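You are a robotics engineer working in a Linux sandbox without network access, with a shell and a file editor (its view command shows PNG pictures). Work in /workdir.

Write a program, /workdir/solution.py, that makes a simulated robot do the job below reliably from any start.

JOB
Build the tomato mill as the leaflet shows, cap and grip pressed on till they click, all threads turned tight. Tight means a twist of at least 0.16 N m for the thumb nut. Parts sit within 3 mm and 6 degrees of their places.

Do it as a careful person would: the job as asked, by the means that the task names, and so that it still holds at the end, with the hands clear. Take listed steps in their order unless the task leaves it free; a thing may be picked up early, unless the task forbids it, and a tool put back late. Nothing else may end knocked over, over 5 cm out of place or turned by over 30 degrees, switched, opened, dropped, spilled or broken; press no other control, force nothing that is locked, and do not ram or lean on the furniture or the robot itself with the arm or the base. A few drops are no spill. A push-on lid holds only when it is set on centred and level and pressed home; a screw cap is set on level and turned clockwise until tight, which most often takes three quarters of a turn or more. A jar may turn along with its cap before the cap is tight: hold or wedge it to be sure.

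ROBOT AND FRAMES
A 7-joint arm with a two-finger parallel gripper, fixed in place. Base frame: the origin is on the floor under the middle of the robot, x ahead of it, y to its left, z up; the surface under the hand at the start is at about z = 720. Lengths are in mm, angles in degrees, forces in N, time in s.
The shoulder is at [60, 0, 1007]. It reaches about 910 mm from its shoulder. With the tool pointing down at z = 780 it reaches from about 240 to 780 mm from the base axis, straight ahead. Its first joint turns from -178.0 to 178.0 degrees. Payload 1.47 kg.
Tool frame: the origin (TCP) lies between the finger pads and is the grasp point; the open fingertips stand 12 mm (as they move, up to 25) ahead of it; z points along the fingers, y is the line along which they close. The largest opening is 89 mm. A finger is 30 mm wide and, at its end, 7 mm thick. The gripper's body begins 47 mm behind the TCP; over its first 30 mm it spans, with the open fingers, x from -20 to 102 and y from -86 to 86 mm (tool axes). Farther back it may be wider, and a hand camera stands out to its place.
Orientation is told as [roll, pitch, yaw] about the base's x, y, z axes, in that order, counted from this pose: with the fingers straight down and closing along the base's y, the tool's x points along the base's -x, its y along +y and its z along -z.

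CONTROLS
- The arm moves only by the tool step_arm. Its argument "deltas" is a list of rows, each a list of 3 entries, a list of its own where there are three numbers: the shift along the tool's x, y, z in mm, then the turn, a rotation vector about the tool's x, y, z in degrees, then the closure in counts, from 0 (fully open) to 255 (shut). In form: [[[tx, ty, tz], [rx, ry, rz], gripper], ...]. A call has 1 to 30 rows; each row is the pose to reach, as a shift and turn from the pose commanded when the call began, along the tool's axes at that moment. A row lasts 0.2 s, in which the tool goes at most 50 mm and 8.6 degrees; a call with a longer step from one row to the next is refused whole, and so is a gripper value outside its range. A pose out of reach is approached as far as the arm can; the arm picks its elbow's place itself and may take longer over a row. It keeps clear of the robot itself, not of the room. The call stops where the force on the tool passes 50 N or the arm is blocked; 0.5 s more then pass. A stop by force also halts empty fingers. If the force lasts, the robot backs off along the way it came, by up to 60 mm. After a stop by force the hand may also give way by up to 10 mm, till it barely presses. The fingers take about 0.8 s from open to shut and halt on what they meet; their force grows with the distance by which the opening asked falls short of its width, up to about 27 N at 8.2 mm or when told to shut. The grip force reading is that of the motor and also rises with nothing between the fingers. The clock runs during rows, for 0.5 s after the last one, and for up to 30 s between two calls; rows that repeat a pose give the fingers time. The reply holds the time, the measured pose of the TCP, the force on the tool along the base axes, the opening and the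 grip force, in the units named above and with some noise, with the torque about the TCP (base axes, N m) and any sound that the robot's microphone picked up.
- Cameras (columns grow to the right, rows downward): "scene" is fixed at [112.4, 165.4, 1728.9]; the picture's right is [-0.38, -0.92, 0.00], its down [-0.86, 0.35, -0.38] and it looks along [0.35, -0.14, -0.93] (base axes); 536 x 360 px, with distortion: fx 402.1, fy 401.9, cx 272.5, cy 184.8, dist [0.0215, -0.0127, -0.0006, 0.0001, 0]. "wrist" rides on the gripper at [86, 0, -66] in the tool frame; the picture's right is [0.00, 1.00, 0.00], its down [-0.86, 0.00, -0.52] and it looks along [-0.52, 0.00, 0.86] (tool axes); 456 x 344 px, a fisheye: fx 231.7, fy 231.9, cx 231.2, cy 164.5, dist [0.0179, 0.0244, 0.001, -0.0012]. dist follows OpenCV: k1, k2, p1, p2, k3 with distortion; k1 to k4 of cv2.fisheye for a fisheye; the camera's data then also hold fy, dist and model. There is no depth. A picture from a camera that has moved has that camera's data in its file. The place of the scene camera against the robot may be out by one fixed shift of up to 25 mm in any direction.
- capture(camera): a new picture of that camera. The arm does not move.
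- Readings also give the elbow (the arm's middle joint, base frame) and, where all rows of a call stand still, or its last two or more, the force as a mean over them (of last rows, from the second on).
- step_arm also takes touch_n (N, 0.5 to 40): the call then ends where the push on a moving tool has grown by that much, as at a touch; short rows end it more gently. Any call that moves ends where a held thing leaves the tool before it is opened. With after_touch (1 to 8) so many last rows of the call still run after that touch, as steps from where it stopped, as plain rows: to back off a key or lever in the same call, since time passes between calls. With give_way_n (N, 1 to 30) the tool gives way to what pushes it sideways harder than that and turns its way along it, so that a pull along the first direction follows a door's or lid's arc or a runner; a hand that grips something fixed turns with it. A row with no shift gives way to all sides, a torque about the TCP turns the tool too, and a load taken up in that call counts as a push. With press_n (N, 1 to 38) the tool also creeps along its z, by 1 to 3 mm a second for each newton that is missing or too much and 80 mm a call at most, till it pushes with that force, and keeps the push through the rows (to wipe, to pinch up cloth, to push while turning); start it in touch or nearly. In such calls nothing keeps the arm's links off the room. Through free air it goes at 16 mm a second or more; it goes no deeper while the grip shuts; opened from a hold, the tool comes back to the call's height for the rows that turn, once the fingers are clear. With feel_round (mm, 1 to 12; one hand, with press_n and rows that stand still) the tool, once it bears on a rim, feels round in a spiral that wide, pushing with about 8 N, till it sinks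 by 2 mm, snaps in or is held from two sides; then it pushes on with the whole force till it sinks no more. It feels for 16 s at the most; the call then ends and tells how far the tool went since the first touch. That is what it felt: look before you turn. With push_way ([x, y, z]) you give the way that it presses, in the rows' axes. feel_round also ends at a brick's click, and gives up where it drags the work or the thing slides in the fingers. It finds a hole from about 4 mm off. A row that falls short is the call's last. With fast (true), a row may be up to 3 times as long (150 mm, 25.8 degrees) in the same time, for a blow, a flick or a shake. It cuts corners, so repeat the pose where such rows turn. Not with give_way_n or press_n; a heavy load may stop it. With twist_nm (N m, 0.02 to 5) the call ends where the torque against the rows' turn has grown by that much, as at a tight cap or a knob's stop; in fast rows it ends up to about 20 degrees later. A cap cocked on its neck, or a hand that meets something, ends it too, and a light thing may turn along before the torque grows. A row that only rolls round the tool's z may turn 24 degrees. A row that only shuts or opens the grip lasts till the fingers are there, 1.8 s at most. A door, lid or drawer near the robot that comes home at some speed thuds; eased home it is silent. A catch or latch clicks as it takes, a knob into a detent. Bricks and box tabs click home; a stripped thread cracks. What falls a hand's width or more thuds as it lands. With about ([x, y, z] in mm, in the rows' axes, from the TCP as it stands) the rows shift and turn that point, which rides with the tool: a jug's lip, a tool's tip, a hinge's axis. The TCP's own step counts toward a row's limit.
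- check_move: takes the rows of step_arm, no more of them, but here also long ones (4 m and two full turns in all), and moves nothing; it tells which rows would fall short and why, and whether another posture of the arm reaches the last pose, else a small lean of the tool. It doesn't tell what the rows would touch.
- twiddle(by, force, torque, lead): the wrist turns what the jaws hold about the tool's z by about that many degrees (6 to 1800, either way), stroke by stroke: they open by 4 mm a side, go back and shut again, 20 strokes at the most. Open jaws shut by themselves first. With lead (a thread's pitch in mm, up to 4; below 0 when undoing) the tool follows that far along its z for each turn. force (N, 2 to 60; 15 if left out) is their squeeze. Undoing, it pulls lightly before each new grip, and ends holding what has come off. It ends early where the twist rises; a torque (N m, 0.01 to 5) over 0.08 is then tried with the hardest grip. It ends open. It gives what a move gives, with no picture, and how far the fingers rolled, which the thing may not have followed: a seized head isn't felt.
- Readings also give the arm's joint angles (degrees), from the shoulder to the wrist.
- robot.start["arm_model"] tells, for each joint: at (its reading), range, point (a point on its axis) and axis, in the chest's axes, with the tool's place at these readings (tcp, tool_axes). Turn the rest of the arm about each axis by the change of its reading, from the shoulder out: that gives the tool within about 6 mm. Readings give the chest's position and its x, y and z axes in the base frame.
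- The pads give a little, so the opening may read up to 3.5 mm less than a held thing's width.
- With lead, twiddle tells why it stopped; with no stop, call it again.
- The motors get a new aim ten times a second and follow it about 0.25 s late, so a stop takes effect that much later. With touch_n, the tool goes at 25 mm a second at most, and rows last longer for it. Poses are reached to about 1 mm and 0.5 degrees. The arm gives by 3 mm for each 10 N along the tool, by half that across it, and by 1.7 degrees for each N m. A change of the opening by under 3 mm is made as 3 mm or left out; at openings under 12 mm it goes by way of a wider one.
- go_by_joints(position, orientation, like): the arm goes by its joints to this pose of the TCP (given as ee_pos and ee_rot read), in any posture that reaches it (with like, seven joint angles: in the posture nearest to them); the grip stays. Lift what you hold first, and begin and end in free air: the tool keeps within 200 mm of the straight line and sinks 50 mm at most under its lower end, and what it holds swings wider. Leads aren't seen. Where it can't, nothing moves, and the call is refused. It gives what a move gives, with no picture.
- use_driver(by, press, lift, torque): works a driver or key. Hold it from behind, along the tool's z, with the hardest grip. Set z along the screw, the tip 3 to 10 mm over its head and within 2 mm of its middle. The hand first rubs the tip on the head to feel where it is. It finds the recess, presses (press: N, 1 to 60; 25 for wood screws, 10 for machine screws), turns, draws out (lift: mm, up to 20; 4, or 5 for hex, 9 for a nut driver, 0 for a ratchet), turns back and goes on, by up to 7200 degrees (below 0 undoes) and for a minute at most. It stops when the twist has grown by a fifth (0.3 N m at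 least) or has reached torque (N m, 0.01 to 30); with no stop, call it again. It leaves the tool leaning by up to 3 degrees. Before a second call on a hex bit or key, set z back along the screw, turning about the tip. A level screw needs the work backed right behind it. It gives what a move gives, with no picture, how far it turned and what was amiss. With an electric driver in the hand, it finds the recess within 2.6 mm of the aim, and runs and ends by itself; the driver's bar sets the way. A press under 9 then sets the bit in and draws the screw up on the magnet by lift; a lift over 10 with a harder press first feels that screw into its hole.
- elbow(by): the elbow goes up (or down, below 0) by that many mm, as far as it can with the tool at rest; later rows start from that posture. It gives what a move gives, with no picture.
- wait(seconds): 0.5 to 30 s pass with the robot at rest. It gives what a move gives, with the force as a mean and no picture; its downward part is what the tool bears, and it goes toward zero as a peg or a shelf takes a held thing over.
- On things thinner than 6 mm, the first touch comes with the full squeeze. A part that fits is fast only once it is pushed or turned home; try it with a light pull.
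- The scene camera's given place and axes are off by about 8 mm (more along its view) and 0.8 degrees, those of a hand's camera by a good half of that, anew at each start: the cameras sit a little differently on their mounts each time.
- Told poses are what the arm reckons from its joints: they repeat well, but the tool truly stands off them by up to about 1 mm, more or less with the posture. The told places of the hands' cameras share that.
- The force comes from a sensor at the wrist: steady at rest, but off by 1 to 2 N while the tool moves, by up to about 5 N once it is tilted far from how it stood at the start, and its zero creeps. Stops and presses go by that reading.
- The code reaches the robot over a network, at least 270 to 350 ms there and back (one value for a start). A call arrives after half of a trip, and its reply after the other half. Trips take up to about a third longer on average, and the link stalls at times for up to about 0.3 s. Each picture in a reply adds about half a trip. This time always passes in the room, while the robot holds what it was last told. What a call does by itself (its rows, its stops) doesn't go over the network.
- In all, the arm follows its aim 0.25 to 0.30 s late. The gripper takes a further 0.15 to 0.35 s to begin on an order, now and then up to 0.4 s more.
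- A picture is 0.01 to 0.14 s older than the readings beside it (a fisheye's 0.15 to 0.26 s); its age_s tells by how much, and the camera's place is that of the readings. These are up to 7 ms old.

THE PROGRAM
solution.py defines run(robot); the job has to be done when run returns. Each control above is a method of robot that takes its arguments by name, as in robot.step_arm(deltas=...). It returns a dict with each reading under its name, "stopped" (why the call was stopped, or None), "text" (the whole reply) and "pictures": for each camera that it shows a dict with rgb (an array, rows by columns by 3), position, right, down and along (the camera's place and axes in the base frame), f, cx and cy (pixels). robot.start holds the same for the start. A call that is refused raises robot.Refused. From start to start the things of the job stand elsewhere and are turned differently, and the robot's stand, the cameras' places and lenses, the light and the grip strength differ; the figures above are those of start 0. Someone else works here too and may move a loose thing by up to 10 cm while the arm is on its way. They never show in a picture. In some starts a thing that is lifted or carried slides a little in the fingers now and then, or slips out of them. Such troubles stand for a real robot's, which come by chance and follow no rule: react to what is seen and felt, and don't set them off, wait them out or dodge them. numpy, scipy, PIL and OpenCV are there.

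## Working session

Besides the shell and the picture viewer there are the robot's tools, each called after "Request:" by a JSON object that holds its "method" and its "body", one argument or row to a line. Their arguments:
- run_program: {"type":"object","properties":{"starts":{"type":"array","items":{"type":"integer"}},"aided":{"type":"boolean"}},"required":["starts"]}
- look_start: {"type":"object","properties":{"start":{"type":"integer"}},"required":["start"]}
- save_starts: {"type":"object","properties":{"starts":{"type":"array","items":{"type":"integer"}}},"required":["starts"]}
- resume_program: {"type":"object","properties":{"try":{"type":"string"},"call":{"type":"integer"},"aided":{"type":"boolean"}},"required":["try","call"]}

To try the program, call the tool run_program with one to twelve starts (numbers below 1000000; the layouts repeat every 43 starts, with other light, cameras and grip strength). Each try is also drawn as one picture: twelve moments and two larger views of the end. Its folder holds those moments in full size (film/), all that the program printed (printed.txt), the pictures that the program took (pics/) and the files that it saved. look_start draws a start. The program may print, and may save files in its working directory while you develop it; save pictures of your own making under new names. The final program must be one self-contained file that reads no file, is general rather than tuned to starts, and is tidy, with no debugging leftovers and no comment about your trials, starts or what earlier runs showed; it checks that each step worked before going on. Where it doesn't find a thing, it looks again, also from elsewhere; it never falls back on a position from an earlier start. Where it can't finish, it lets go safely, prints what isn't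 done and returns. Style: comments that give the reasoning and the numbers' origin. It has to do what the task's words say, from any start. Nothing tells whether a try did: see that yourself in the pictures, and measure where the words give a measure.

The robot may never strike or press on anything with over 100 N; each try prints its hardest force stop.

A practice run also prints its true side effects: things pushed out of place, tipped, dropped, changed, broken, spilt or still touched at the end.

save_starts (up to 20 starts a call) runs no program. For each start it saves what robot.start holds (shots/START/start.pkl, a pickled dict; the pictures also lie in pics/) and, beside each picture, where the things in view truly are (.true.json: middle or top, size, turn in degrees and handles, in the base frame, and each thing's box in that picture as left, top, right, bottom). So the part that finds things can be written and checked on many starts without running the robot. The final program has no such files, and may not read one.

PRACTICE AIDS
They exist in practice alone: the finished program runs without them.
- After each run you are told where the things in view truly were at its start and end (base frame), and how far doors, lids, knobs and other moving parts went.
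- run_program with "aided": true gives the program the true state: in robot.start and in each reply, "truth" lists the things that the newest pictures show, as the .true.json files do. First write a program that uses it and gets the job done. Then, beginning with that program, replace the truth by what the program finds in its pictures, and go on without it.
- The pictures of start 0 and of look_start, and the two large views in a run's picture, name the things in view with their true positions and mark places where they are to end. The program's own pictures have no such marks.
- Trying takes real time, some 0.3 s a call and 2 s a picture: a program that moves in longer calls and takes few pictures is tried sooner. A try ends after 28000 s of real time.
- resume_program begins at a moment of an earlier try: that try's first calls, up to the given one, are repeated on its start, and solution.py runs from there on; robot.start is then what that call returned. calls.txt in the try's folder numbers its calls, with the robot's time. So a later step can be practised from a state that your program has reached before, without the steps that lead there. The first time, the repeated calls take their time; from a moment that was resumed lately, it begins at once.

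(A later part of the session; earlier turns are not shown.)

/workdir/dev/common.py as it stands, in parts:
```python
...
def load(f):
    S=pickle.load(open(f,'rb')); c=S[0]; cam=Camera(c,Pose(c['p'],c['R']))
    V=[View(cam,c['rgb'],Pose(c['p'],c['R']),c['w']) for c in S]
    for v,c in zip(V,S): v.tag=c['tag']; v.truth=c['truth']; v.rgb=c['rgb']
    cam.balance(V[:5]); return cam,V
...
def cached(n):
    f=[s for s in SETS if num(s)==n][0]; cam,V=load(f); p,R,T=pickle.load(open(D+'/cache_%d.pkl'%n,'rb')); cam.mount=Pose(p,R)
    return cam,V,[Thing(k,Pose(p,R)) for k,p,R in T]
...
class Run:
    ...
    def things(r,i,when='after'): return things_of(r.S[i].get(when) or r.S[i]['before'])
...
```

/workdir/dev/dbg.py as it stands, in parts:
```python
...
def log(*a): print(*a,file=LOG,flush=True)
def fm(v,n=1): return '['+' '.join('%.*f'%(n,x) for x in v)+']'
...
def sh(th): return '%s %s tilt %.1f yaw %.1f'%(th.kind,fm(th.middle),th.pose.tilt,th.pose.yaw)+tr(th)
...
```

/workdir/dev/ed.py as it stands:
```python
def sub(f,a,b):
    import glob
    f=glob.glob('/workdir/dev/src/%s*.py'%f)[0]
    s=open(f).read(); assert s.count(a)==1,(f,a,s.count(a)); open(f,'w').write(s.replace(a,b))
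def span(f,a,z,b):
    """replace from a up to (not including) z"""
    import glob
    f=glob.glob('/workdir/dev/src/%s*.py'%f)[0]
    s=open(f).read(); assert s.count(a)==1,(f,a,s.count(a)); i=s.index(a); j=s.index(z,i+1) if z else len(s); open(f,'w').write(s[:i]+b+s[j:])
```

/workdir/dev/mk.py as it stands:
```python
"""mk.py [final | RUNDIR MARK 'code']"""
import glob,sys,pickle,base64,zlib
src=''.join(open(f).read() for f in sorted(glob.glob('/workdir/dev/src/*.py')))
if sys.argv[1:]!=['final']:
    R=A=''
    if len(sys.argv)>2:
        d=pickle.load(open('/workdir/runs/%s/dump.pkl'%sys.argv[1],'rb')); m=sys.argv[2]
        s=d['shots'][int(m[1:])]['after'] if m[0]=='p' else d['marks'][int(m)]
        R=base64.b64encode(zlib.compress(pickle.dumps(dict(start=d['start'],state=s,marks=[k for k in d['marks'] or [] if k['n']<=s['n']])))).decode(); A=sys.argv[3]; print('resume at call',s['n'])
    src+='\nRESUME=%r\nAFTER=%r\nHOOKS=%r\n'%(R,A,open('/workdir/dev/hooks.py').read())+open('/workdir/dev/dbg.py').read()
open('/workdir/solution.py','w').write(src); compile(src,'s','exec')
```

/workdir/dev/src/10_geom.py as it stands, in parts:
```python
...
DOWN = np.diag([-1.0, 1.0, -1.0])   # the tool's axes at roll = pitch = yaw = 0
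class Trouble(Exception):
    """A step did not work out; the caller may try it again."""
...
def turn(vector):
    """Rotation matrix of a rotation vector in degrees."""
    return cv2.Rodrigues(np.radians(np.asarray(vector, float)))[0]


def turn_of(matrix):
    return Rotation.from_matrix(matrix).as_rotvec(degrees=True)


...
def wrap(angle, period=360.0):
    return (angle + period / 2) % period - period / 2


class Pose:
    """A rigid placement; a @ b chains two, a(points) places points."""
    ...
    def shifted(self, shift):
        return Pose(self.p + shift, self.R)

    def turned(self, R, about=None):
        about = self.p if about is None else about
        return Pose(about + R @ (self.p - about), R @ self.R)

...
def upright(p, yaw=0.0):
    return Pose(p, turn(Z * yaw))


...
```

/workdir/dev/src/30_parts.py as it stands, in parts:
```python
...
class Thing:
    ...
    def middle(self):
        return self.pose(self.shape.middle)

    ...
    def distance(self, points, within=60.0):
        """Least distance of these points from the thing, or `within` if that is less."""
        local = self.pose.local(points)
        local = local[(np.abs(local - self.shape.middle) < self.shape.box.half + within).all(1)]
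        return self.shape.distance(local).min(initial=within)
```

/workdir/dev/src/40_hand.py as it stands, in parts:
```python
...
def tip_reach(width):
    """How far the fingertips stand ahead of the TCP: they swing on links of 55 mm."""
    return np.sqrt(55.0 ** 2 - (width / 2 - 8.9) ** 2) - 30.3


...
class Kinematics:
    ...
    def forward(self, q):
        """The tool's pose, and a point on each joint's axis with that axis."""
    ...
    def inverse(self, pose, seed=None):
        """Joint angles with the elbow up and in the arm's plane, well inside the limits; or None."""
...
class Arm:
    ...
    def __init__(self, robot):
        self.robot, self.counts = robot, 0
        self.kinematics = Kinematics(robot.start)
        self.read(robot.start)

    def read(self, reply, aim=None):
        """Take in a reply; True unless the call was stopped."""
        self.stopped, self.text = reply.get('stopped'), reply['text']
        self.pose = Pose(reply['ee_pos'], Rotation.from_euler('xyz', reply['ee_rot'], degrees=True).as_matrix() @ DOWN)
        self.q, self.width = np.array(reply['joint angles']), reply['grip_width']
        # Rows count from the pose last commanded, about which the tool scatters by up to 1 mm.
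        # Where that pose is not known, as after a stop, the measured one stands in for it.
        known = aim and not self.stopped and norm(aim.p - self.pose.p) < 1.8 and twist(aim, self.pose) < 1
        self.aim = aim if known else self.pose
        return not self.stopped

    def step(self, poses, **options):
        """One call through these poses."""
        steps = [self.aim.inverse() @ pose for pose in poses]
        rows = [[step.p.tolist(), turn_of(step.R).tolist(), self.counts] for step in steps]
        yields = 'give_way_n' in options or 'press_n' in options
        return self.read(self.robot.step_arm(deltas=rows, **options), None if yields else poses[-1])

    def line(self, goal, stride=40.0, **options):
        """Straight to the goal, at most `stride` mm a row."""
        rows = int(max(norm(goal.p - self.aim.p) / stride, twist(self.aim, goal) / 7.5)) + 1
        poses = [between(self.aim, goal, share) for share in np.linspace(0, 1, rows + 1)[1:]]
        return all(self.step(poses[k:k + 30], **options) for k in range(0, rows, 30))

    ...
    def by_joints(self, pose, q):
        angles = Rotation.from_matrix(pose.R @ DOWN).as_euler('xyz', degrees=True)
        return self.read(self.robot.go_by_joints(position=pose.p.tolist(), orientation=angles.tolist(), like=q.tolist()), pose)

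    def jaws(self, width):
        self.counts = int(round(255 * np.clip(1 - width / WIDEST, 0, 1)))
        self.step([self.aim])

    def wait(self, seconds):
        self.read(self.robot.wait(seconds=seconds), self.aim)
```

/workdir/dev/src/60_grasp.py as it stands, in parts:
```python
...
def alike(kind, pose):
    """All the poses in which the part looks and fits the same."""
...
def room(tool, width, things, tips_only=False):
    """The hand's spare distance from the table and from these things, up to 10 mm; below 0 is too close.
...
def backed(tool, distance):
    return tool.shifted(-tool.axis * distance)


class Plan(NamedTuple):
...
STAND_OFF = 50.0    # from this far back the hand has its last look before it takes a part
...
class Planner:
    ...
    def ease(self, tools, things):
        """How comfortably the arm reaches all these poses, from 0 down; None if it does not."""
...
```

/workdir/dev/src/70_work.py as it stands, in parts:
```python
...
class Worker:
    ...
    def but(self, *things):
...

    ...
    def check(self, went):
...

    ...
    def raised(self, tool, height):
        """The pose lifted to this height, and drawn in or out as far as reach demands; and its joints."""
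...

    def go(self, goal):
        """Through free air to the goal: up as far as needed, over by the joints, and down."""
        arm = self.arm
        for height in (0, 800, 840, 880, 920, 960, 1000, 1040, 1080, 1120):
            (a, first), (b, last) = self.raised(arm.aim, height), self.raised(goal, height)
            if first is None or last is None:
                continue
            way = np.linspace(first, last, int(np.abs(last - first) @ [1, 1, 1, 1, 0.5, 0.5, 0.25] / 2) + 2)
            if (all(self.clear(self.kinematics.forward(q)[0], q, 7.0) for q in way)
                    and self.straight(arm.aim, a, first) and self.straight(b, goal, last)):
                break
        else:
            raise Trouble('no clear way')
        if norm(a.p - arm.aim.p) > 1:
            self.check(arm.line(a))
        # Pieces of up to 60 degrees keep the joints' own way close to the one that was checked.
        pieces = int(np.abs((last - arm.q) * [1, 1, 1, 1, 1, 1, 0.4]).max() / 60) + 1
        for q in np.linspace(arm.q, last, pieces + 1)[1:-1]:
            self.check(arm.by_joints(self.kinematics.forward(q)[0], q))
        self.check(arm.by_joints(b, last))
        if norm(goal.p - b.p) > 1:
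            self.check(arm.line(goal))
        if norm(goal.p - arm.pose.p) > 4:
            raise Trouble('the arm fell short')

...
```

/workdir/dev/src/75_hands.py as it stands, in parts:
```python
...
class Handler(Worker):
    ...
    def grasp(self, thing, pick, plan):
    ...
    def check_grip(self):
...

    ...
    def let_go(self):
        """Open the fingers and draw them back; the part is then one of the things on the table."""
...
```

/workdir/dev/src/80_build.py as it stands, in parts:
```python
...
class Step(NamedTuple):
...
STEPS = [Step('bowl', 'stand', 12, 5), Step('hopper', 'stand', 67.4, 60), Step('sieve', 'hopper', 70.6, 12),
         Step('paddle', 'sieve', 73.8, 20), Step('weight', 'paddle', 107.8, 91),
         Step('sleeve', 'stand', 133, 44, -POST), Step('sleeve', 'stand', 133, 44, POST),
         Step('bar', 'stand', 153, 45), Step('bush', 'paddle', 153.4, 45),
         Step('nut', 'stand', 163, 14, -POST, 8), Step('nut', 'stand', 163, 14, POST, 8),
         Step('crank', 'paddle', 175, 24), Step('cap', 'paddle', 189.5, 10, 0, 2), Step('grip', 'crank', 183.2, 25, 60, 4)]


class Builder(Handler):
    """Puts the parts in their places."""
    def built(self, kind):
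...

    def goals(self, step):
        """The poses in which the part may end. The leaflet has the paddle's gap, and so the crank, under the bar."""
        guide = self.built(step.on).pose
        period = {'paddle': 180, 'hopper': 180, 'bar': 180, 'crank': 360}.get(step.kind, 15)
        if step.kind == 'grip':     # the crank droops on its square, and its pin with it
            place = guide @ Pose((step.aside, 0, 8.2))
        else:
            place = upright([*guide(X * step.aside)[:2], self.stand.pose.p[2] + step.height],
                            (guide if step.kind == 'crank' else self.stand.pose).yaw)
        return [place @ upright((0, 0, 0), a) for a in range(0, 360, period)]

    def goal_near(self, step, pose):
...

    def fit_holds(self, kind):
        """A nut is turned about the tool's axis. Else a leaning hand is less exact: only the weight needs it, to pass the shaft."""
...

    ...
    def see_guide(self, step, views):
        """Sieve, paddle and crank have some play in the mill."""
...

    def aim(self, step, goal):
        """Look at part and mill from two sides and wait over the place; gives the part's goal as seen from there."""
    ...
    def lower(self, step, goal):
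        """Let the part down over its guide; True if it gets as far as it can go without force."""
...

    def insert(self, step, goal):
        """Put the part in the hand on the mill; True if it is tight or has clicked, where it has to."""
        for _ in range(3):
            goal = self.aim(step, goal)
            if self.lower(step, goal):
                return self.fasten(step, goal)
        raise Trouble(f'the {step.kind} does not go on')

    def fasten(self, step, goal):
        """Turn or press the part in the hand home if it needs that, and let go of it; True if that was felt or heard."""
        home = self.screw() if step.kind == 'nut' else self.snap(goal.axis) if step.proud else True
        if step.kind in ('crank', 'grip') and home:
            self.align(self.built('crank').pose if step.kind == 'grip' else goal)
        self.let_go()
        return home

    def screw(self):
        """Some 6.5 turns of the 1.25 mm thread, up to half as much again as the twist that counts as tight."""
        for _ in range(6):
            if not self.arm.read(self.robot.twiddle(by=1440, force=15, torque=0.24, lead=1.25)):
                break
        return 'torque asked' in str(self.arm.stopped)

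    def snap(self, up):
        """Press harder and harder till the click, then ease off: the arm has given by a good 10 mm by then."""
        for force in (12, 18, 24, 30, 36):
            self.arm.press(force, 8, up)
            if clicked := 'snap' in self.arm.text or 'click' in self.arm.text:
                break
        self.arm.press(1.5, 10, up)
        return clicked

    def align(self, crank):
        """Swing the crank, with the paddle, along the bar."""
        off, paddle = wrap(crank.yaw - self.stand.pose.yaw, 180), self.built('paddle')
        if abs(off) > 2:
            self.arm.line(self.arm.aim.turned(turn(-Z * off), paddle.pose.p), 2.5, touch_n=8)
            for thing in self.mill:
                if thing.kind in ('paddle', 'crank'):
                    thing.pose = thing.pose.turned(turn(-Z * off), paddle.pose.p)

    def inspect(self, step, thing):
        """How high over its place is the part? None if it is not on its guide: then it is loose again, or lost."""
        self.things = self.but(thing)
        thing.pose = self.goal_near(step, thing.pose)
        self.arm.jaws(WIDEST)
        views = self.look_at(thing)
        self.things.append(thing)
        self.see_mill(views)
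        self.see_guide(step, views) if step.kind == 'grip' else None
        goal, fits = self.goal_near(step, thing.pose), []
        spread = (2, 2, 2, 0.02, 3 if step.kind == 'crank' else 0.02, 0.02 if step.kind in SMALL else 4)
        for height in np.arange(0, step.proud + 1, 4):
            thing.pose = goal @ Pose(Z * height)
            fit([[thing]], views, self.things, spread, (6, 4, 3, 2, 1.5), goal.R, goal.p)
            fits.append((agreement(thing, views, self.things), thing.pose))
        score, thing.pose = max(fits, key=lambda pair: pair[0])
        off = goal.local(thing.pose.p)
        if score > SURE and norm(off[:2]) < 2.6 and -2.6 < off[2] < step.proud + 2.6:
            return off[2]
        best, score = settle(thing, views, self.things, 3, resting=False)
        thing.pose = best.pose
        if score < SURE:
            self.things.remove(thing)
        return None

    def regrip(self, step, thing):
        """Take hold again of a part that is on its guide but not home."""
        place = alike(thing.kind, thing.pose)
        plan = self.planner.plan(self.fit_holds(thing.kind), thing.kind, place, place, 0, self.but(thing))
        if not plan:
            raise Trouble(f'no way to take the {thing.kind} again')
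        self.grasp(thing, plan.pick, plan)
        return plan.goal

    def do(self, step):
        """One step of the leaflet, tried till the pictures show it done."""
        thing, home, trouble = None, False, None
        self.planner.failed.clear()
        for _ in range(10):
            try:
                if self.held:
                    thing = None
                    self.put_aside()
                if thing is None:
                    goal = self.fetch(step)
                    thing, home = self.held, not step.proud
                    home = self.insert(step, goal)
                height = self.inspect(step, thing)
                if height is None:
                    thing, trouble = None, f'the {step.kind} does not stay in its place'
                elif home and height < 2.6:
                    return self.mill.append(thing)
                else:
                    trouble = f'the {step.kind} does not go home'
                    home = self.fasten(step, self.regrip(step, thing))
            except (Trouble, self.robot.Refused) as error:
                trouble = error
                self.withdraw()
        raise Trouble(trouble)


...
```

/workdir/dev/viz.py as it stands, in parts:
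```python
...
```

```bash
cd /workdir; cat runs/018_start1/log.txt | cut -c1-250 | grep -v '^\(time_s\|ee_\|wrist_f\|ft_\|grip\|chest\|joint\)'
```

```text
  #280 890s wait {'seconds': 0.5} p [398.1 89.9 962.1] F [-0.3 -0.1 -0.1] T [0.02 -0.05 -0.01] w 88.4  
  #281 891s elbo {'by': 400} p [398.2 89.8 962.0] F [-0.2 -0.2 -0.1] T [0.04 -0.03 -0.01] w 88.4  out of reach, approached as far as the arm can: row 1
q [-65.7 -61.4 59.3 136.4 50.0 87.7 54.0] time_s: 891.3
elbow: [1.0, 241.1, 1171.0]
out of reach, approached as far as the arm can: row 1
  #282 892s elbo {'by': 200} p [398.2 89.8 962.1] F [-0.5 -0.4 -0.1] T [0.07 -0.07 -0.01] w 88.4  out of reach, approached as far as the arm can: row 1
q [-65.7 -61.5 59.3 136.4 50.0 87.7 54.0] time_s: 892.5
elbow: [1.0, 242.1, 1170.0]
out of reach, approached as far as the arm can: row 1
  #283 894s elbo {'by': 100} p [398.2 89.8 962.1] F [-0.5 -0.2 0.0] T [0.03 -0.07 -0.01] w 88.4  out of reach, approached as far as the arm can: row 1
q [-65.7 -61.5 59.3 136.4 50.0 87.7 54.0] time_s: 893.7
elbow: [1.0, 242.1, 1170.0]
out of reach, approached as far as the arm can: row 1
  #284 895s elbo {'by': 100} p [398.2 89.8 962.1] F [-0.4 -0.2 -0.2] T [0.04 -0.05 -0.01] w 88.4  out of reach, approached as far as the arm can: row 1
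q [-65.7 -61.5 59.3 136.4 50.0 87.7 54.0] time_s: 894.8
elbow: [1.0, 242.1, 1170.0]
out of reach, approached as far as the arm can: row 1
  #285 896s elbo {'by': 100} p [398.2 89.8 962.1] F [-0.3 -0.3 0.0] T [0.05 -0.04 -0.01] w 88.4  out of reach, approached as far as the arm can: row 1
q [-65.7 -61.5 59.3 136.4 50.0 87.7 54.0] time_s: 896.0
elbow: [1.0, 242.1, 1170.0]
out of reach, approached as far as the arm can: row 1
```

```bash
cd /workdir/dev; cat > ex2.txt <<'E'
arm=b.arm; b.held=None; arm.counts=0; K=b.kinematics
pose=arm.aim; usual=K.inverse(pose)
for k in range(20):
    off=usual-arm.q; 
    if np.abs(off).max()<15: break
    q0=arm.q
    try: arm.by_joints(pose,arm.q+off*15/np.abs(off).max()); log('q',fm(arm.q),'stray',fm(K.forward((q0+arm.q)/2)[0].p-pose.p))
    except b.robot.Refused as e: log(e); break
E
python mk.py 015_start1 p75 "$(cat ex2.txt)"
```

```text
resume at call 279
```

Request:
{"method": "resume_program", "body": {
  "try": "015_start1",
  "call": 289
}}

```text
start 1: the program ran to its end; ended at 894 s after 4 calls; force stops 0; side effects: none; picture: runs/019_start1/film.png
truly, at the start (base frame, mm): mill stand middle [485.0, 123.0, 808.0], turned -159.0 degrees; catch bowl middle [593.0, 307.0, 755.0], turned -175.0 degrees; red hopper middle [348.0, 380.0, 762.0], turned -64.0 degrees; sieve disc middle [535.0, 502.0, 741.0], turned -85.0 degrees; mill paddle middle [492.0, -232.0, 792.0], turned 69.0 degrees; press weight middle [495.0, -115.0, 738.0], turned -90.0 degrees; orange sleeve middle [585.0, -22.0, 740.0], turned 76.0 degrees; orange sleeve middle [456.0, -40.0, 740.0], turned -50.0 degrees; bridge bar middle [284.0, -175.0, 731.0], turned 88.0 degrees; flanged bush middle [442.0, -96.0, 740.0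], turned 64.0 degrees; mill crank middle [347.0, -79.0, 747.0], turned 73.0 degrees; thumb nut middle [392.0, -225.0, 737.0], turned -164.0 degrees; thumb nut middle [589.0, -176.0, 737.0], turned -35.0 degrees; red cap middle [542.0, -84.0, 738.0], turned 77.0 degrees; wooden grip middle [576.0, -129.0, 741.0], turned 88.0 degrees; hopper board middle [442.0, 414.0, 725.0], turned -85.0 degrees
truly, at the end (base frame, mm): mill stand middle [485.0, 123.0, 808.0], turned -159.0 degrees; catch bowl middle [485.0, 125.0, 757.0], turned 160.0 degrees; red hopper middle [485.0, 124.0, 820.0], turned -159.0 degrees; sieve disc middle [486.0, 124.0, 802.0], turned -141.0 degrees; mill paddle middle [486.0, 124.0, 856.0], turned -159.0 degrees; press weight middle [486.0, 124.0, 836.0], turned -74.0 degrees; orange sleeve middle [399.0, 90.0, 863.0], turned -19.0 degrees; bridge bar middle [485.0, 123.0, 878.0], turned -159.0 degrees; flanged bush middle [486.0, 124.0, 884.0], turned 93.0 degrees; mill crank middle [347.0, -79.0, 747.0], turned 73.0 degrees; thumb nut middle [399.0, 90.0, 890.0], turned 83.0 degrees; thumb nut middle [589.0, -176.0, 737.0], turned -35.0 degrees; red cap middle [542.0, -84.0, 738.0], turned 77.0 degrees; wooden grip middle [574.0, -129.0, 741.0], turned 174.0 degrees; mill parts board middle [455.0, -140.0, 733.0], turned -90.0 degrees; hopper board middle [442.0, 414.0, 725.0], turned -85.0 degrees
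```

```bash
cd /workdir; cat runs/019_start1/log.txt | cut -c1-150
```

```text
  #280 890s wait {'seconds': 0.5} p [398.1 89.9 962.1] F [-0.3 -0.1 0.0] T [0.02 -0.04 -0.01] w 88.4  
  #281 891s go_b  p [398.4 89.7 962.0] F [-0.4 -0.1 0.1] T [0.03 -0.05 -0.01] w 88.4  
q [-68.7 -65.4 59.6 135.9 52.6 91.2 51.6] stray [-0.6 -1.2 2.1]
  #282 893s go_b  p [398.5 89.8 962.0] F [-0.2 0.0 -0.1] T [0.01 -0.02 0.00] w 88.4  
q [-57.1 -50.3 57.1 137.6 42.0 78.8 61.4] stray [-0.7 -0.8 2.4]
  REFUSED go_by_joints it found no way there; nothing moved
it found no way there; nothing moved
```

View /workdir/runs/019_start1/film.png

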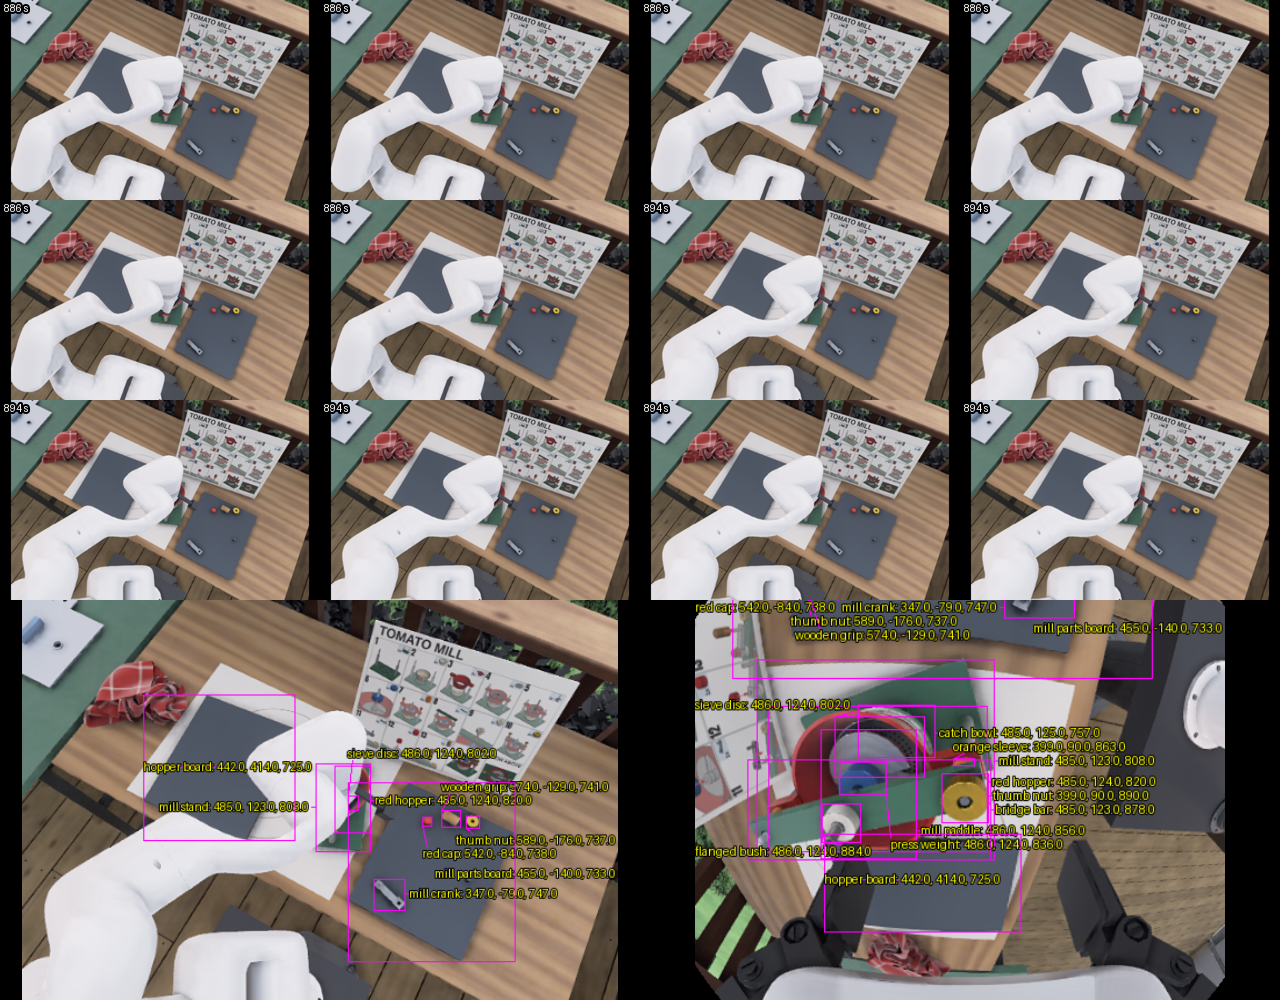

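```bash
cd /workdir/dev; export OMP_NUM_THREADS=1
cat > g2.py <<'E'
from common import *
class Fake:
    start=pickle.load(open('../shots/0/start.pkl','rb'))
for n in map(int,sys.argv[1:]):
    cam,V,T=cached(n); b=Builder(Fake); b.camera=cam; b.stand=T[0]; b.mill=[T[0]]; b.things=[t for t in T if t.kind in('stand','board','leaflet')]
    for s in STEPS[:-3]:
        t=Thing(s.kind,b.goals(s)[0]); b.mill.append(t); b.things.append(t)
    out=[]; t0=time.time()
    for sw in (0,40,-40,65,-65,90,-90):
        crank=b.goals(STEPS[-3]._replace(on='paddle'))[0].turned(turn(Z*sw)); c=Thing('crank',crank); cap=Thing('cap',b.goals(STEPS[-2])[0])
        best=[]
        for d in range(60,301,15):
            for side in (90,-90):
                R=crank.R@turn(Z*d)@turn(Y*90)@turn(Z*(side+90)); mid=crank((60,0,24)); tool=Pose(mid-R[:,2]*(tip_reach(48)-9),R)
                assert abs(R[2,1])>.99
                th=b.things+[cap,c]
                sp=min(room(backed(tool,k),63,th) for k in (0,15,30,50))
                e=b.planner.ease([tool,backed(tool,50)],th) if sp>1 else None
                if e is not None: best.append((round(e,1),d,side,round(sp),b.kinematics.inverse(tool).round().astype(int).tolist()))
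        if best: out.append('   %d: n=%d %s'%(sw,len(best),max(best)))
    lf=[t for t in T if t.kind=='leaflet']
    print(n,'leaflet dist %.0f'%lf[0].distance(b.stand.middle[None]+Z*110,600) if lf else '','%.0fs'%(time.time()-t0)); print('\n'.join(out))
E
python g2.py 0 2 5 10 15 26 36 39
```

```text
Traceback (most recent call last):
  File "/workdir/dev/g2.py", line 15, in <module>
    assert abs(R[2,1])>.99
           ^^^^^^^^^^^^^^^
AssertionError
```

```bash
cd /workdir/dev; export OMP_NUM_THREADS=1; sed -i 's/turn(Z\*(side+90))/turn(Z*side)/' g2.py; python g2.py 0 2 5 10 15 26 36 39
```

```text
0 leaflet dist 290 4s
   40: n=4 (np.float64(-1.5), 150, 90, 6, [45, 26, 0, 124, -60, 106, 65])
   -40: n=4 (np.float64(-1.4), 210, 90, 6, [35, 47, 0, 89, -56, 119, 54])
   65: n=8 (np.float64(-1.5), 120, 90, 4, [43, 26, 0, 125, -58, 107, 66])
   -65: n=6 (np.float64(-1.3), 225, 90, 6, [30, 54, 0, 75, -55, 125, 51])
   90: n=12 (np.float64(-1.4), 270, -90, 3, [-38, 28, 0, 122, 54, 109, -66])
   -90: n=10 (np.float64(-1.4), 255, 90, 6, [29, 49, 0, 84, -58, 119, 52])
2 leaflet dist 326 4s
   40: n=10 (np.float64(-1.2), 150, 90, 6, [45, 53, 0, 77, -44, 131, 58])
   -40: n=2 (np.float64(-1.4), 90, -90, 6, [-15, 48, 0, 87, 58, 117, -53])
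   65: n=10 (np.float64(-1.2), 120, 90, 4, [43, 51, 0, 80, -39, 132, 62])
   -65: n=6 (np.float64(-1.3), 120, -90, 6, [-16, 54, 0, 76, 55, 124, -51])
   90: n=12 (np.float64(-1.1), 90, 90, 3, [40, 49, 0, 84, -35, 132, 65])
   -90: n=10 (np.float64(-1.4), 135, -90, 6, [-21, 47, 0, 88, 57, 118, -54])
5 leaflet dist 342 4s
   40: n=6 (np.float64(-1.5), 150, 90, 6, [51, 18, 0, 137, -55, 105, 70])
   -40: n=6 (np.float64(-1.1), 180, 90, 6, [28, 52, 0, 77, -38, 134, 62])
   65: n=14 (np.float64(-1.5), 120, 90, 4, [48, 17, 0, 138, -53, 106, 71])
   -65: n=10 (np.float64(-1.2), 210, 90, 6, [27, 51, 0, 80, -43, 130, 59])
   90: n=18 (np.float64(-1.3), 270, -90, 3, [-44, 24, 0, 128, 46, 111, -70])
   -90: n=14 (np.float64(-1.2), 120, -90, 6, [-25, 53, 0, 77, 43, 131, -58])
10 leaflet dist 304 4s
   40: n=6 (np.float64(-1.6), 255, 90, 6, [78, 50, -1, 84, -72, 107, 46])
   -40: n=8 (np.float64(-1.5), 150, -90, 6, [14, 54, 1, 77, 66, 114, -46])
   65: n=6 (np.float64(-1.5), 225, 90, 6, [80, 54, -1, 76, -68, 113, 45])
   -65: n=8 (np.float64(-1.4), 180, -90, 6, [13, 55, 1, 75, 62, 119, -47])
   90: n=8 (np.float64(-1.4), 195, 90, 6, [81, 56, -1, 72, -64, 118, 45])
   -90: n=6 (np.float64(-1.4), 210, -90, 6, [13, 54, 0, 76, 58, 122, -49])
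15 leaflet dist 295 4s
   40: n=10 (np.float64(-1.1), 270, -90, 6, [-38, 45, 0, 90, 36, 129, -65])
   -40: n=12 (np.float64(-1.1), 105, 90, 6, [22, 47, 0, 86, -37, 130, 64])
   65: n=12 (np.float64(-1.2), 240, -90, 6, [-41, 47, 0, 87, 39, 129, -63])
   -65: n=12 (np.float64(-1.2), 135, 90, 6, [25, 49, 0, 83, -41, 130, 61])
   90: n=12 (np.float64(-1.2), 210, -90, 6, [-42, 49, 0, 84, 44, 128, -59])
   -90: n=10 (np.float64(-1.2), 165, 90, 6, [25, 51, 0, 80, -46, 129, 57])
26 leaflet dist 300 4s
   40: n=6 (np.float64(-1.8), 150, 90, 6, [69, 36, -1, 108, -81, 96, 54])
   -40: n=2 (np.float64(-3.7), 210, 90, 6, [66, 68, -2, 52, -74, 113, 33])
   65: n=8 (np.float64(-1.7), 270, -90, 2, [6, 38, 1, 105, 77, 99, -54])
   -65: n=2 (np.float64(-1.7), 240, 90, 6, [64, 64, -2, 60, -77, 106, 35])
   90: n=12 (np.float64(-1.6), 270, -90, 3, [7, 60, 1, 66, 63, 121, -43])
   -90: n=2 (np.float64(-1.7), 270, 90, 6, [62, 58, -2, 70, -80, 99, 39])
36 leaflet dist 302 4s
   40: n=6 (np.float64(-1.4), 225, 90, 6, [78, 51, -1, 82, -61, 117, 50])
   -40: n=8 (np.float64(-1.5), 135, -90, 6, [12, 49, 1, 86, 62, 115, -51])
   65: n=6 (np.float64(-1.4), 195, 90, 6, [79, 53, 0, 77, -57, 122, 50])
   -65: n=6 (np.float64(-1.4), 165, -90, 6, [11, 51, 0, 82, 58, 120, -51])
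   90: n=8 (np.float64(-1.3), 165, 90, 6, [79, 54, 0, 76, -52, 126, 53])
   -90: n=8 (np.float64(-1.3), 195, -90, 6, [10, 51, 0, 81, 53, 124, -54])
39 leaflet dist 327 4s
   40: n=6 (np.float64(-1.5), 150, 90, 6, [84, 49, -1, 86, -63, 114, 50])
   65: n=6 (np.float64(-1.4), 120, 90, 4, [83, 48, -1, 87, -60, 116, 52])
   90: n=8 (np.float64(-1.4), 90, 90, 3, [80, 48, 0, 87, -59, 117, 53])
   -90: n=4 (np.float64(-1.7), 90, -90, 6, [21, 49, 2, 85, 77, 101, -46])
```

```bash
cd /workdir/dev; grep -h 'heard' ../runs/01[456]*/log.txt | sed 's/.*w [0-9.]* //' | sort | uniq -c; cat > x.py <<'E'
from ed import *
sub('40',"""        self.robot, self.counts = robot, 0
""","""        self.robot, self.counts = robot, 0
        self.sounds = ''    # what has been heard since this was last emptied
""")
sub('40',"""        self.stopped, self.text = reply.get('stopped'), reply['text']
""","""        self.stopped = reply.get('stopped')
        self.sounds += ' '.join(line for line in reply['text'].splitlines() if line.startswith('heard'))
""")
sub('70',"""        arm = self.arm
        for height in (0, 800,""","""        arm = self.arm
        self.unwind()
        for height in (0, 800,""")
sub('70',"""    def go(self, goal):
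""",'''    def unwind(self):
        """The many strokes on a nut let the elbow wander far off to the side: put it right, high over the work."""
        usual = self.kinematics.inverse(self.arm.aim)
        if usual is not None and np.abs(usual - self.arm.q)[:5].max() > 40:
            tool, q = self.raised(self.arm.aim, 1070)
            self.check(q is not None and self.arm.line(tool) and self.arm.by_joints(tool, q))

    def go(self, goal):
''')
span('80',"    def insert(self, step, goal):","    def inspect(",'''    def insert(self, step, goal):
        """Put the part in the hand on the mill and let go of it; True if it needs nothing more."""
        for _ in range(3):
            goal = self.aim(step, goal)
            if self.lower(step, goal):
                home = self.screw() if step.kind == 'nut' else not step.proud
                self.let_go()
                return home
        raise Trouble(f'the {step.kind} does not go on')

    def screw(self):
        """Some 6.5 turns of the 1.25 mm thread, up to half as much again as the twist that counts as tight."""
        for _ in range(6):
            if not self.arm.read(self.robot.twiddle(by=1440, force=15, torque=0.24, lead=1.25)):
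                break
        return 'torque asked' in str(self.arm.stopped)

    def tighten(self, nut):
        """Take hold again of a nut that is on its post; True if it gets tight."""
        self.regrip(nut, self.fit_holds('nut'))
        tight = self.screw()
        self.let_go()
        return tight

    def regrip(self, thing, choice, swing=0):
        """Take hold of a part on the mill, so that the hand can go this far round the mill's axis with it."""
        others, hub = self.but(thing), self.built('paddle').pose.p
        for hold in choice:
            places = [pose for pose in alike(thing.kind, thing.pose) if self.planner.ease(
                [(pose @ hold.tool).turned(turn(Z * a), hub) for a in (0, swing / 2, swing)], others) is not None]
            if place := self.planner.best(hold.tool, hold.width, hold.width + 15, places, 0, others, 0):
                return self.grasp(thing, place @ hold.tool, Plan(hold, place @ hold.tool, hold.width + 15, place))
        raise Trouble(f'no way to take the {thing.kind} again')

    def press(self, thing):
        """Push cap or grip with the shut fingertips, harder and harder; True if it clicks."""
        arm, up, others = self.arm, thing.pose.axis, self.but(thing)
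        hold = Pose(Z * (2 * thing.shape.middle[2] + tip_reach(0)), DOWN)
        place = self.planner.best(hold, 0, 0, alike(thing.kind, thing.pose), 0, others, 0)
        if not place:
            raise Trouble(f'no way to press the {thing.kind}')
        top = place @ hold
        arm.jaws(0)
        self.go(top.shifted(up * 15))
        arm.line(top.shifted(-up * 4), 1.2, touch_n=2)
        for force in (10, 14, 18, 24, 30):
            arm.press(force, 8, up)
            if clicked := arm.hears('snap', 'click'):
                break
        arm.press(1.5, 10, up)      # to ease off: the arm has given by a good 10 mm
        self.check(arm.line(top.shifted(up * 30), 5))
        return clicked

    def crank(self, grip, *angles):
        """Take the grip and turn the crank by it, to these angles from where it is, one after the other."""
        arm, hub = self.arm, self.built('paddle').pose.p
        self.regrip(grip, self.fit_holds('grip'), angles[0])
        start = arm.aim
        for begin, end in zip((0,) + angles, angles):
            arc = np.linspace(begin, end, int(abs(end - begin) / 3.5) + 2)[1:]
            if not arm.step([start.turned(turn(Z * a), hub) for a in arc], touch_n=10):
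                break
        self.check_grip()
        turned = turn(Z * (arm.pose.yaw_from(start)))
        for thing in (self.built('paddle'), self.built('crank')):
            thing.pose = thing.pose.turned(turned, hub)
        self.let_go()

    def pinch(self, grip):
        """Squeeze grip and crank together between the fingers; True if it clicks, None if the hand cannot get there.

        A push from above would tip the crank, which then levers the cap off. To leave room for
        a finger under it, the crank is swung off the bar.
        """
        arm, crank, options = self.arm, self.built('crank'), []
        level, others = upright(self.goals(CRANK)[0].p, crank.pose.yaw), self.but(crank, grip)
        for angle, way, side in itertools.product((0, 45, -45, 65, -65, 90, -90), range(75, 286, 15), (90, -90)):
            # Crank and grip are 48 mm high together; the fingertips go 9 mm past their middle.
            tool = level @ backed(Pose((60, 0, 24.5), turn(Z * way) @ turn(Y * 90) @ turn(Z * side)), tip_reach(48) - 9)
            way_in = [backed(tool, d).turned(turn(Z * angle), level.p) for d in (0, 20, STAND_OFF)]
            if min(room(pose, 64, others) for pose in way_in) > 3 and (ease := self.planner.ease(way_in, others)) is not None:
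                options.append((ease - abs(angle) / 100, angle, crank.pose.inverse() @ tool))
        if not options:
            return None
        _, angle, hold = max(options, key=lambda option: option[0])
        if angle:
            self.crank(grip, angle)
        tool = crank.pose @ hold
        arm.jaws(64)
        self.go(backed(tool, STAND_OFF))
        self.check(arm.line(tool, 2.5, touch_n=4))
        arm.jaws(0)
        arm.wait(1)
        arm.jaws(64)
        self.check(arm.line(backed(tool, STAND_OFF), 5))
        return arm.hears('snap', 'click')

    def fasten(self, thing):
        """Turn or press home a part that is on its guide; True if that was felt or heard."""
        if thing.kind == 'nut':
            return self.tighten(thing)
        return thing.kind == 'grip' and self.pinch(thing) or self.press(thing)

''')
span('80',"    def regrip(self, step, thing):","    def do(",'')
sub('80',"home = self.fasten(step, self.regrip(step, thing))","home = self.fasten(thing)")
sub('80',"""        self.see_guide(step, views) if step.kind == 'grip' else None
""","""        if step.kind == 'grip':
            self.see_guide(step, views)
""")
sub('80',"""Step('grip', 'crank', 183.2, 25, 60, 4)]
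""","""Step('grip', 'crank', 183.2, 25, 60, 4)]
CRANK, CAP, GRIP = STEPS[-3:]
""")
sub('80',"turned = turn(Z * (arm.pose.yaw_from(start)))","turned = turn(Z * turn_of(arm.pose.R @ start.R.T)[2])")
sub('40',"""    def step(self, poses, **options):""",'''    def hears(self, *sounds):
        """Has one of these been heard? It counts only once."""
        heard = any(sound in self.sounds for sound in sounds)
        for sound in sounds:
            self.sounds = self.sounds.replace(sound, '')
        return heard

    def step(self, poses, **options):''')
E
python x.py; cat > ex1.txt <<'E'
step=STEPS[-1]; arm=b.arm; grip=b.held
goal=b.goal_near(step,arm.pose@b.in_hand); b.lower(step,goal); b.let_go(); log(b.inspect(step,grip))
log('pinch',b.pinch(grip)); log(b.inspect(step,grip)); log(sh(b.built('crank')),sh(b.built('paddle')))
off=wrap(b.built('crank').pose.yaw-b.stand.pose.yaw,180); b.crank(grip,-off); log(b.inspect(step,grip)); log(sh(b.built('crank')),sh(b.built('paddle')),sh(b.stand))
E
python mk.py 015_start0 p112 "$(cat ex1.txt)"
```

```text
      3  heard: pop
      6  heard: snap
resume at call 439
```

Request:
{"method": "resume_program", "body": {
  "try": "015_start0",
  "call": 439,
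  "aided": true
}}

```text
start 0: the program ran to its end; ended at 1428 s after 50 calls; force stops 0; side effects: none; picture: runs/020_start0/film.png
truly, at the start (base frame, mm): mill stand middle [476.0, 1.0, 808.0], turned -88.0 degrees; catch bowl middle [558.0, 201.0, 755.0], turned 176.0 degrees; red hopper middle [344.0, 305.0, 762.0], turned -165.0 degrees; sieve disc middle [539.0, 367.0, 741.0], turned -90.0 degrees; mill paddle middle [481.0, -390.0, 792.0], turned -3.0 degrees; press weight middle [501.0, -210.0, 738.0], turned 106.0 degrees; orange sleeve middle [428.0, -138.0, 729.0], turned -3.0 degrees; orange sleeve middle [445.0, -310.0, 740.0], turned 53.0 degrees; bridge bar middle [282.0, -265.0, 732.0], turned -99.0 degrees; flanged bush middle [400.0, -367.0, 740.0], turned -22.0 degrees; mill crank middle [568.0, -281.0, 747.0], turned -13.0 degrees; thumb nut middle [605.0, -171.0, 737.0], turned -168.0 degrees; thumb nut middle [494.0, -295.0, 737.0], turned -64.0 degrees; red cap middle [344.0, -346.0, 738.0], turned 161.0 degrees; wooden grip middle [382.0, -205.0, 741.0], turned 119.0 degrees; mill parts board middle [454.0, -295.0, 733.0], turned -90.0 degrees
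truly, at the end (base frame, mm): mill stand middle [476.0, 1.0, 808.0], turned -88.0 degrees; catch bowl middle [475.0, 1.0, 757.0], turned -125.0 degrees; red hopper middle [476.0, 0.0, 820.0], turned -88.0 degrees; sieve disc middle [477.0, 0.0, 802.0], turned -130.0 degrees; mill paddle middle [476.0, -1.0, 856.0], turned 87.0 degrees; press weight middle [476.0, 0.0, 836.0], turned 130.0 degrees; bridge bar middle [476.0, 0.0, 878.0], turned -88.0 degrees; flanged bush middle [476.0, 0.0, 884.0], turned 31.0 degrees; mill crank middle [477.0, 29.0, 911.0], turned 89.0 degrees; thumb nut middle [473.0, 93.0, 890.0], turned 49.0 degrees; thumb nut middle [479.0, -91.0, 890.0], turned 148.0 degrees; red cap middle [476.0, 0.0, 918.0], turned -149.0 degrees; wooden grip middle [477.0, 59.0, 922.0], turned -108.0 degrees; hopper board middle [440.0, 287.0, 725.0], turned -90.0 degrees; mill leaflet middle [790.0, -186.0, 853.0], turned -94.0 degrees; mill parts board middle [454.0, -295.0, 733.0], turned -90.0 degrees
```

```bash
cd /workdir; cat runs/020_start0/log.txt | cut -c1-190
```

```text
  #440 1318s wait {'seconds': 0.5} p [475.3 64.0 985.5] F [-0.3 -0.4 0.2] T [0.04 -0.02 -0.01] w 22.1  
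  #441 1319s step1  p [475.3 61.0 964.6] F [-0.7 -0.1 0.3] T [0.02 -0.07 -0.01] w 22.1  
  #442 1324s step21 {'touch_n': 6, 'give_way_n': 1.5} p [476.2 60.8 935.2] F [-0.6 -0.2 1.6] T [0.05 -0.03 -0.01] w 22.1 STOP stopped in row 21: touch 
   sunk to 1.2
lower grip True left [0.8 0.4 1.2] (0.0s)
  #443 1326s step1  p [476.3 60.6 935.1] F [-0.8 -0.6 0.5] T [0.06 -0.09 -0.02] w 30.7  
  #444 1328s step4  p [476.0 61.2 955.1] F [0.1 -0.6 0.1] T [0.07 0.05 -0.02] w 30.7  
  #445 1328s step1  p [475.3 62.5 985.1] F [-0.9 -0.9 0.3] T [0.12 -0.09 -0.02] w 30.7  
  #446 1331s step1  p [475.6 62.0 985.5] F [-0.7 -0.8 -0.1] T [0.10 -0.08 -0.01] w 88.8  
  #447 1333s go_b  p [475.0 59.9 994.7] F [-0.7 -1.2 -0.2] T [0.16 -0.08 -0.01] w 88.8  
  #448 picture 0
  #449 1337s go_b  p [475.4 59.8 994.7] F [-0.3 -0.6 0.1] T [0.08 -0.02 -0.02] w 88.8  
  #450 picture 1
see_mill d [0.02 0.04 -0.02] sc 0.71 stand [475.8 0.4 808.3] tilt 0.1 yaw 92.2 err [-0.2 -0.6 0.3] true tilt 0 yaw -88 (1.4s)
see_guide sc 0.40 crank [476.2 28.4 912.7] tilt 1.1 yaw 90.6 err [0.2 -0.6 1.7] true tilt 3 yaw 91 (0.1s)
inspect True off [-0.3 -0.1 1.7] sc 0.45 grip [475.5 59.5 924.3] tilt 1.1 yaw -164.4 err [-0.5 0.5 1.3] true tilt 3 yaw -108 (2.2s)
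1.6723159961192111
  #451 1345s step1  p [475.4 59.8 994.8] F [-0.6 -0.6 0.1] T [0.07 -0.05 -0.01] w 36.8  
  #452 1348s go_b  p [475.6 60.7 987.9] F [-0.4 -0.8 0.4] T [0.10 -0.03 -0.01] w 36.8  
  #453 1349s step1  p [475.9 59.9 967.9] F [-0.3 -0.7 -0.2] T [0.09 -0.02 -0.01] w 36.8  
  #454 1352s step12 {'touch_n': 5} p [475.8 59.9 936.8] F [-0.7 -0.4 0.6] T [0.05 -0.07 0.00] w 36.8  
  #455 1354s step1  p [475.9 59.9 937.3] F [-0.8 -0.3 0.8] T [0.01 -0.08 0.00] w 22.1  
  #456 1357s step13 {'touch_n': 10} p [519.5 43.1 938.3] F [-0.9 -0.3 0.7] T [0.06 -0.06 -0.02] w 22.1  
  #457 1359s step1  p [519.3 43.2 937.0] F [-0.5 -0.5 0.3] T [0.06 -0.04 -0.01] w 30.7  
  #458 1360s step4  p [519.4 44.0 957.9] F [-0.7 -0.3 0.0] T [0.03 -0.07 0.00] w 30.7  
  #459 1362s step1  p [519.3 43.8 987.9] F [-0.2 -1.0 0.0] T [0.12 0.00 -0.02] w 30.7  
  #460 1363s step1  p [519.5 43.9 988.0] F [-0.6 -0.7 0.0] T [0.10 -0.05 -0.01] w 64.0  
  #461 1367s step2  p [519.4 43.5 1039.9] F [-0.5 -0.7 0.1] T [0.09 -0.05 -0.01] w 64.0  
  #462 1369s go_b  p [521.1 35.4 1002.8] F [-0.9 -0.6 0.8] T [0.12 -0.09 0.07] w 64.0  
  #463 1370s go_b  p [535.7 102.2 1040.7] F [-0.7 -0.7 0.2] T [0.01 0.03 0.09] w 64.0  
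  #464 1372s step4  p [535.9 102.6 920.1] F [-0.1 -0.2 0.5] T [0.04 0.02 0.03] w 64.0  
  #465 1377s step20 {'touch_n': 4} p [523.0 54.8 919.3] F [-0.6 -0.3 0.4] T [0.05 0.02 0.07] w 64.0  
  #466 1383s step1  p [523.1 55.2 919.5] F [-0.2 -0.3 -2.0] T [0.17 -0.08 0.02] w 48.0  heard: snap
  #467 1385s wait {'seconds': 1} p [523.1 55.2 919.5] F [-0.3 0.0 -2.0] T [0.17 -0.08 0.05] w 48.0  
  #468 1386s step1  p [523.1 55.2 919.4] F [-0.2 -0.2 0.2] T [0.02 0.03 0.03] w 63.7  
  #469 1389s step10  p [534.9 102.9 919.6] F [-0.5 -0.5 0.4] T [0.05 0.01 0.05] w 63.7  
pinch True
  #470 1391s step1  p [535.3 103.8 919.7] F [-0.4 -0.7 0.1] T [0.00 0.04 0.03] w 88.8  
  #471 1394s go_b  p [521.5 47.6 923.8] F [-0.4 -0.1 0.0] T [0.00 -0.01 0.02] w 88.8  
  #472 1395s go_b  p [519.2 42.6 994.8] F [-0.9 -0.3 0.4] T [0.01 -0.09 -0.01] w 88.8  
  #473 picture 2
  #474 1399s go_b  p [519.4 43.3 994.6] F [-0.4 -0.4 0.3] T [0.03 -0.03 -0.01] w 88.8  
  #475 picture 3
see_mill d [0.11 0.22 -0.04] sc 0.63 stand [475.9 0.7 808.2] tilt 0.1 yaw 92.2 err [-0.1 -0.3 0.2] true tilt 0 yaw -88 (1.4s)
see_guide sc 0.43 crank [495.9 22.7 912.3] tilt 1.7 yaw 49.8 err [-0.1 0.7 0.3] true tilt 3 yaw 50 (0.1s)
inspect True off [-1.1 -1.4 1.7] sc 0.40 grip [515.0 45.2 923.6] tilt 1.7 yaw 154.8 err [-0.0 0.2 1.6] true tilt 3 yaw -148 (2.7s)
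1.6126641109266515
crank [495.9 22.7 912.3] tilt 1.7 yaw 49.8 err [-0.1 0.7 0.3] true tilt 3 yaw 50 paddle [477.6 -0.9 857.3] tilt 0.1 yaw 47.9 err [0.6 -0.9 1.3] true tilt 0 yaw 52
  #476 1404s step1  p [519.4 43.3 994.5] F [-0.5 -0.4 0.2] T [0.05 -0.05 -0.02] w 36.8  
  #477 1406s go_b  p [516.3 46.0 986.7] F [-0.9 -0.6 0.3] T [0.07 -0.10 -0.01] w 36.8  
  #478 1407s step1  p [516.3 45.5 967.3] F [-0.7 -0.1 0.2] T [0.01 -0.08 -0.02] w 36.8  
  #479 1410s step13 {'touch_n': 5} p [515.8 45.7 937.0] F [-0.8 -0.8 0.8] T [0.10 -0.09 -0.01] w 36.8  
  #480 1412s step1  p [515.8 45.3 936.9] F [-0.8 -0.7 1.0] T [0.08 -0.09 -0.01] w 22.1  
  #481 1416s step13 {'touch_n': 10} p [474.4 59.0 937.4] F [-0.4 -0.1 0.9] T [0.16 -0.10 0.01] w 22.1  
  #482 1417s step1  p [474.2 59.0 937.3] F [-0.9 -1.2 0.7] T [0.17 -0.10 -0.01] w 30.7  
  #483 1419s step5  p [474.4 59.0 957.6] F [-0.5 -0.6 0.2] T [0.07 -0.04 -0.01] w 30.7  
  #484 1420s step1  p [474.0 60.4 987.0] F [-0.2 -0.7 0.2] T [0.09 0.01 -0.01] w 30.7  
  #485 1422s step1  p [474.4 60.2 987.1] F [-0.4 -0.6 0.3] T [0.08 -0.03 -0.01] w 88.3  
  #486 1424s go_b  p [474.3 60.0 994.1] F [-0.7 -0.6 0.1] T [0.05 -0.08 -0.02] w 88.3  
  #487 picture 4
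  #488 1428s go_b  p [474.1 59.6 994.0] F [-1.0 -0.8 0.0] T [0.11 -0.13 -0.01] w 88.3  
  #489 picture 5
see_mill d [0.08 -0.09 -0.01] sc 0.70 stand [476.0 0.6 808.2] tilt 0.1 yaw 92.1 err [-0.0 -0.4 0.2] true tilt 0 yaw -88 (1.3s)
see_guide sc 0.38 crank [476.9 28.8 912.5] tilt 1.3 yaw 88.7 err [-0.1 -0.2 1.5] true tilt 3 yaw 89 (0.1s)
inspect True off [-0.1 -1.2 1.1] sc 0.45 grip [477.5 58.9 923.4] tilt 1.3 yaw -91.3 err [0.5 -0.1 1.4] true tilt 3 yaw -108 (2.0s)
1.0589762231496858
crank [476.9 28.8 912.5] tilt 1.3 yaw 88.7 err [-0.1 -0.2 1.5] true tilt 3 yaw 89 paddle [477.7 -1.0 857.2] tilt 0.1 yaw 90.2 err [1.7 0.0 1.2] true tilt 0 yaw 87 stand [476.0 0.6 808.2] til
```

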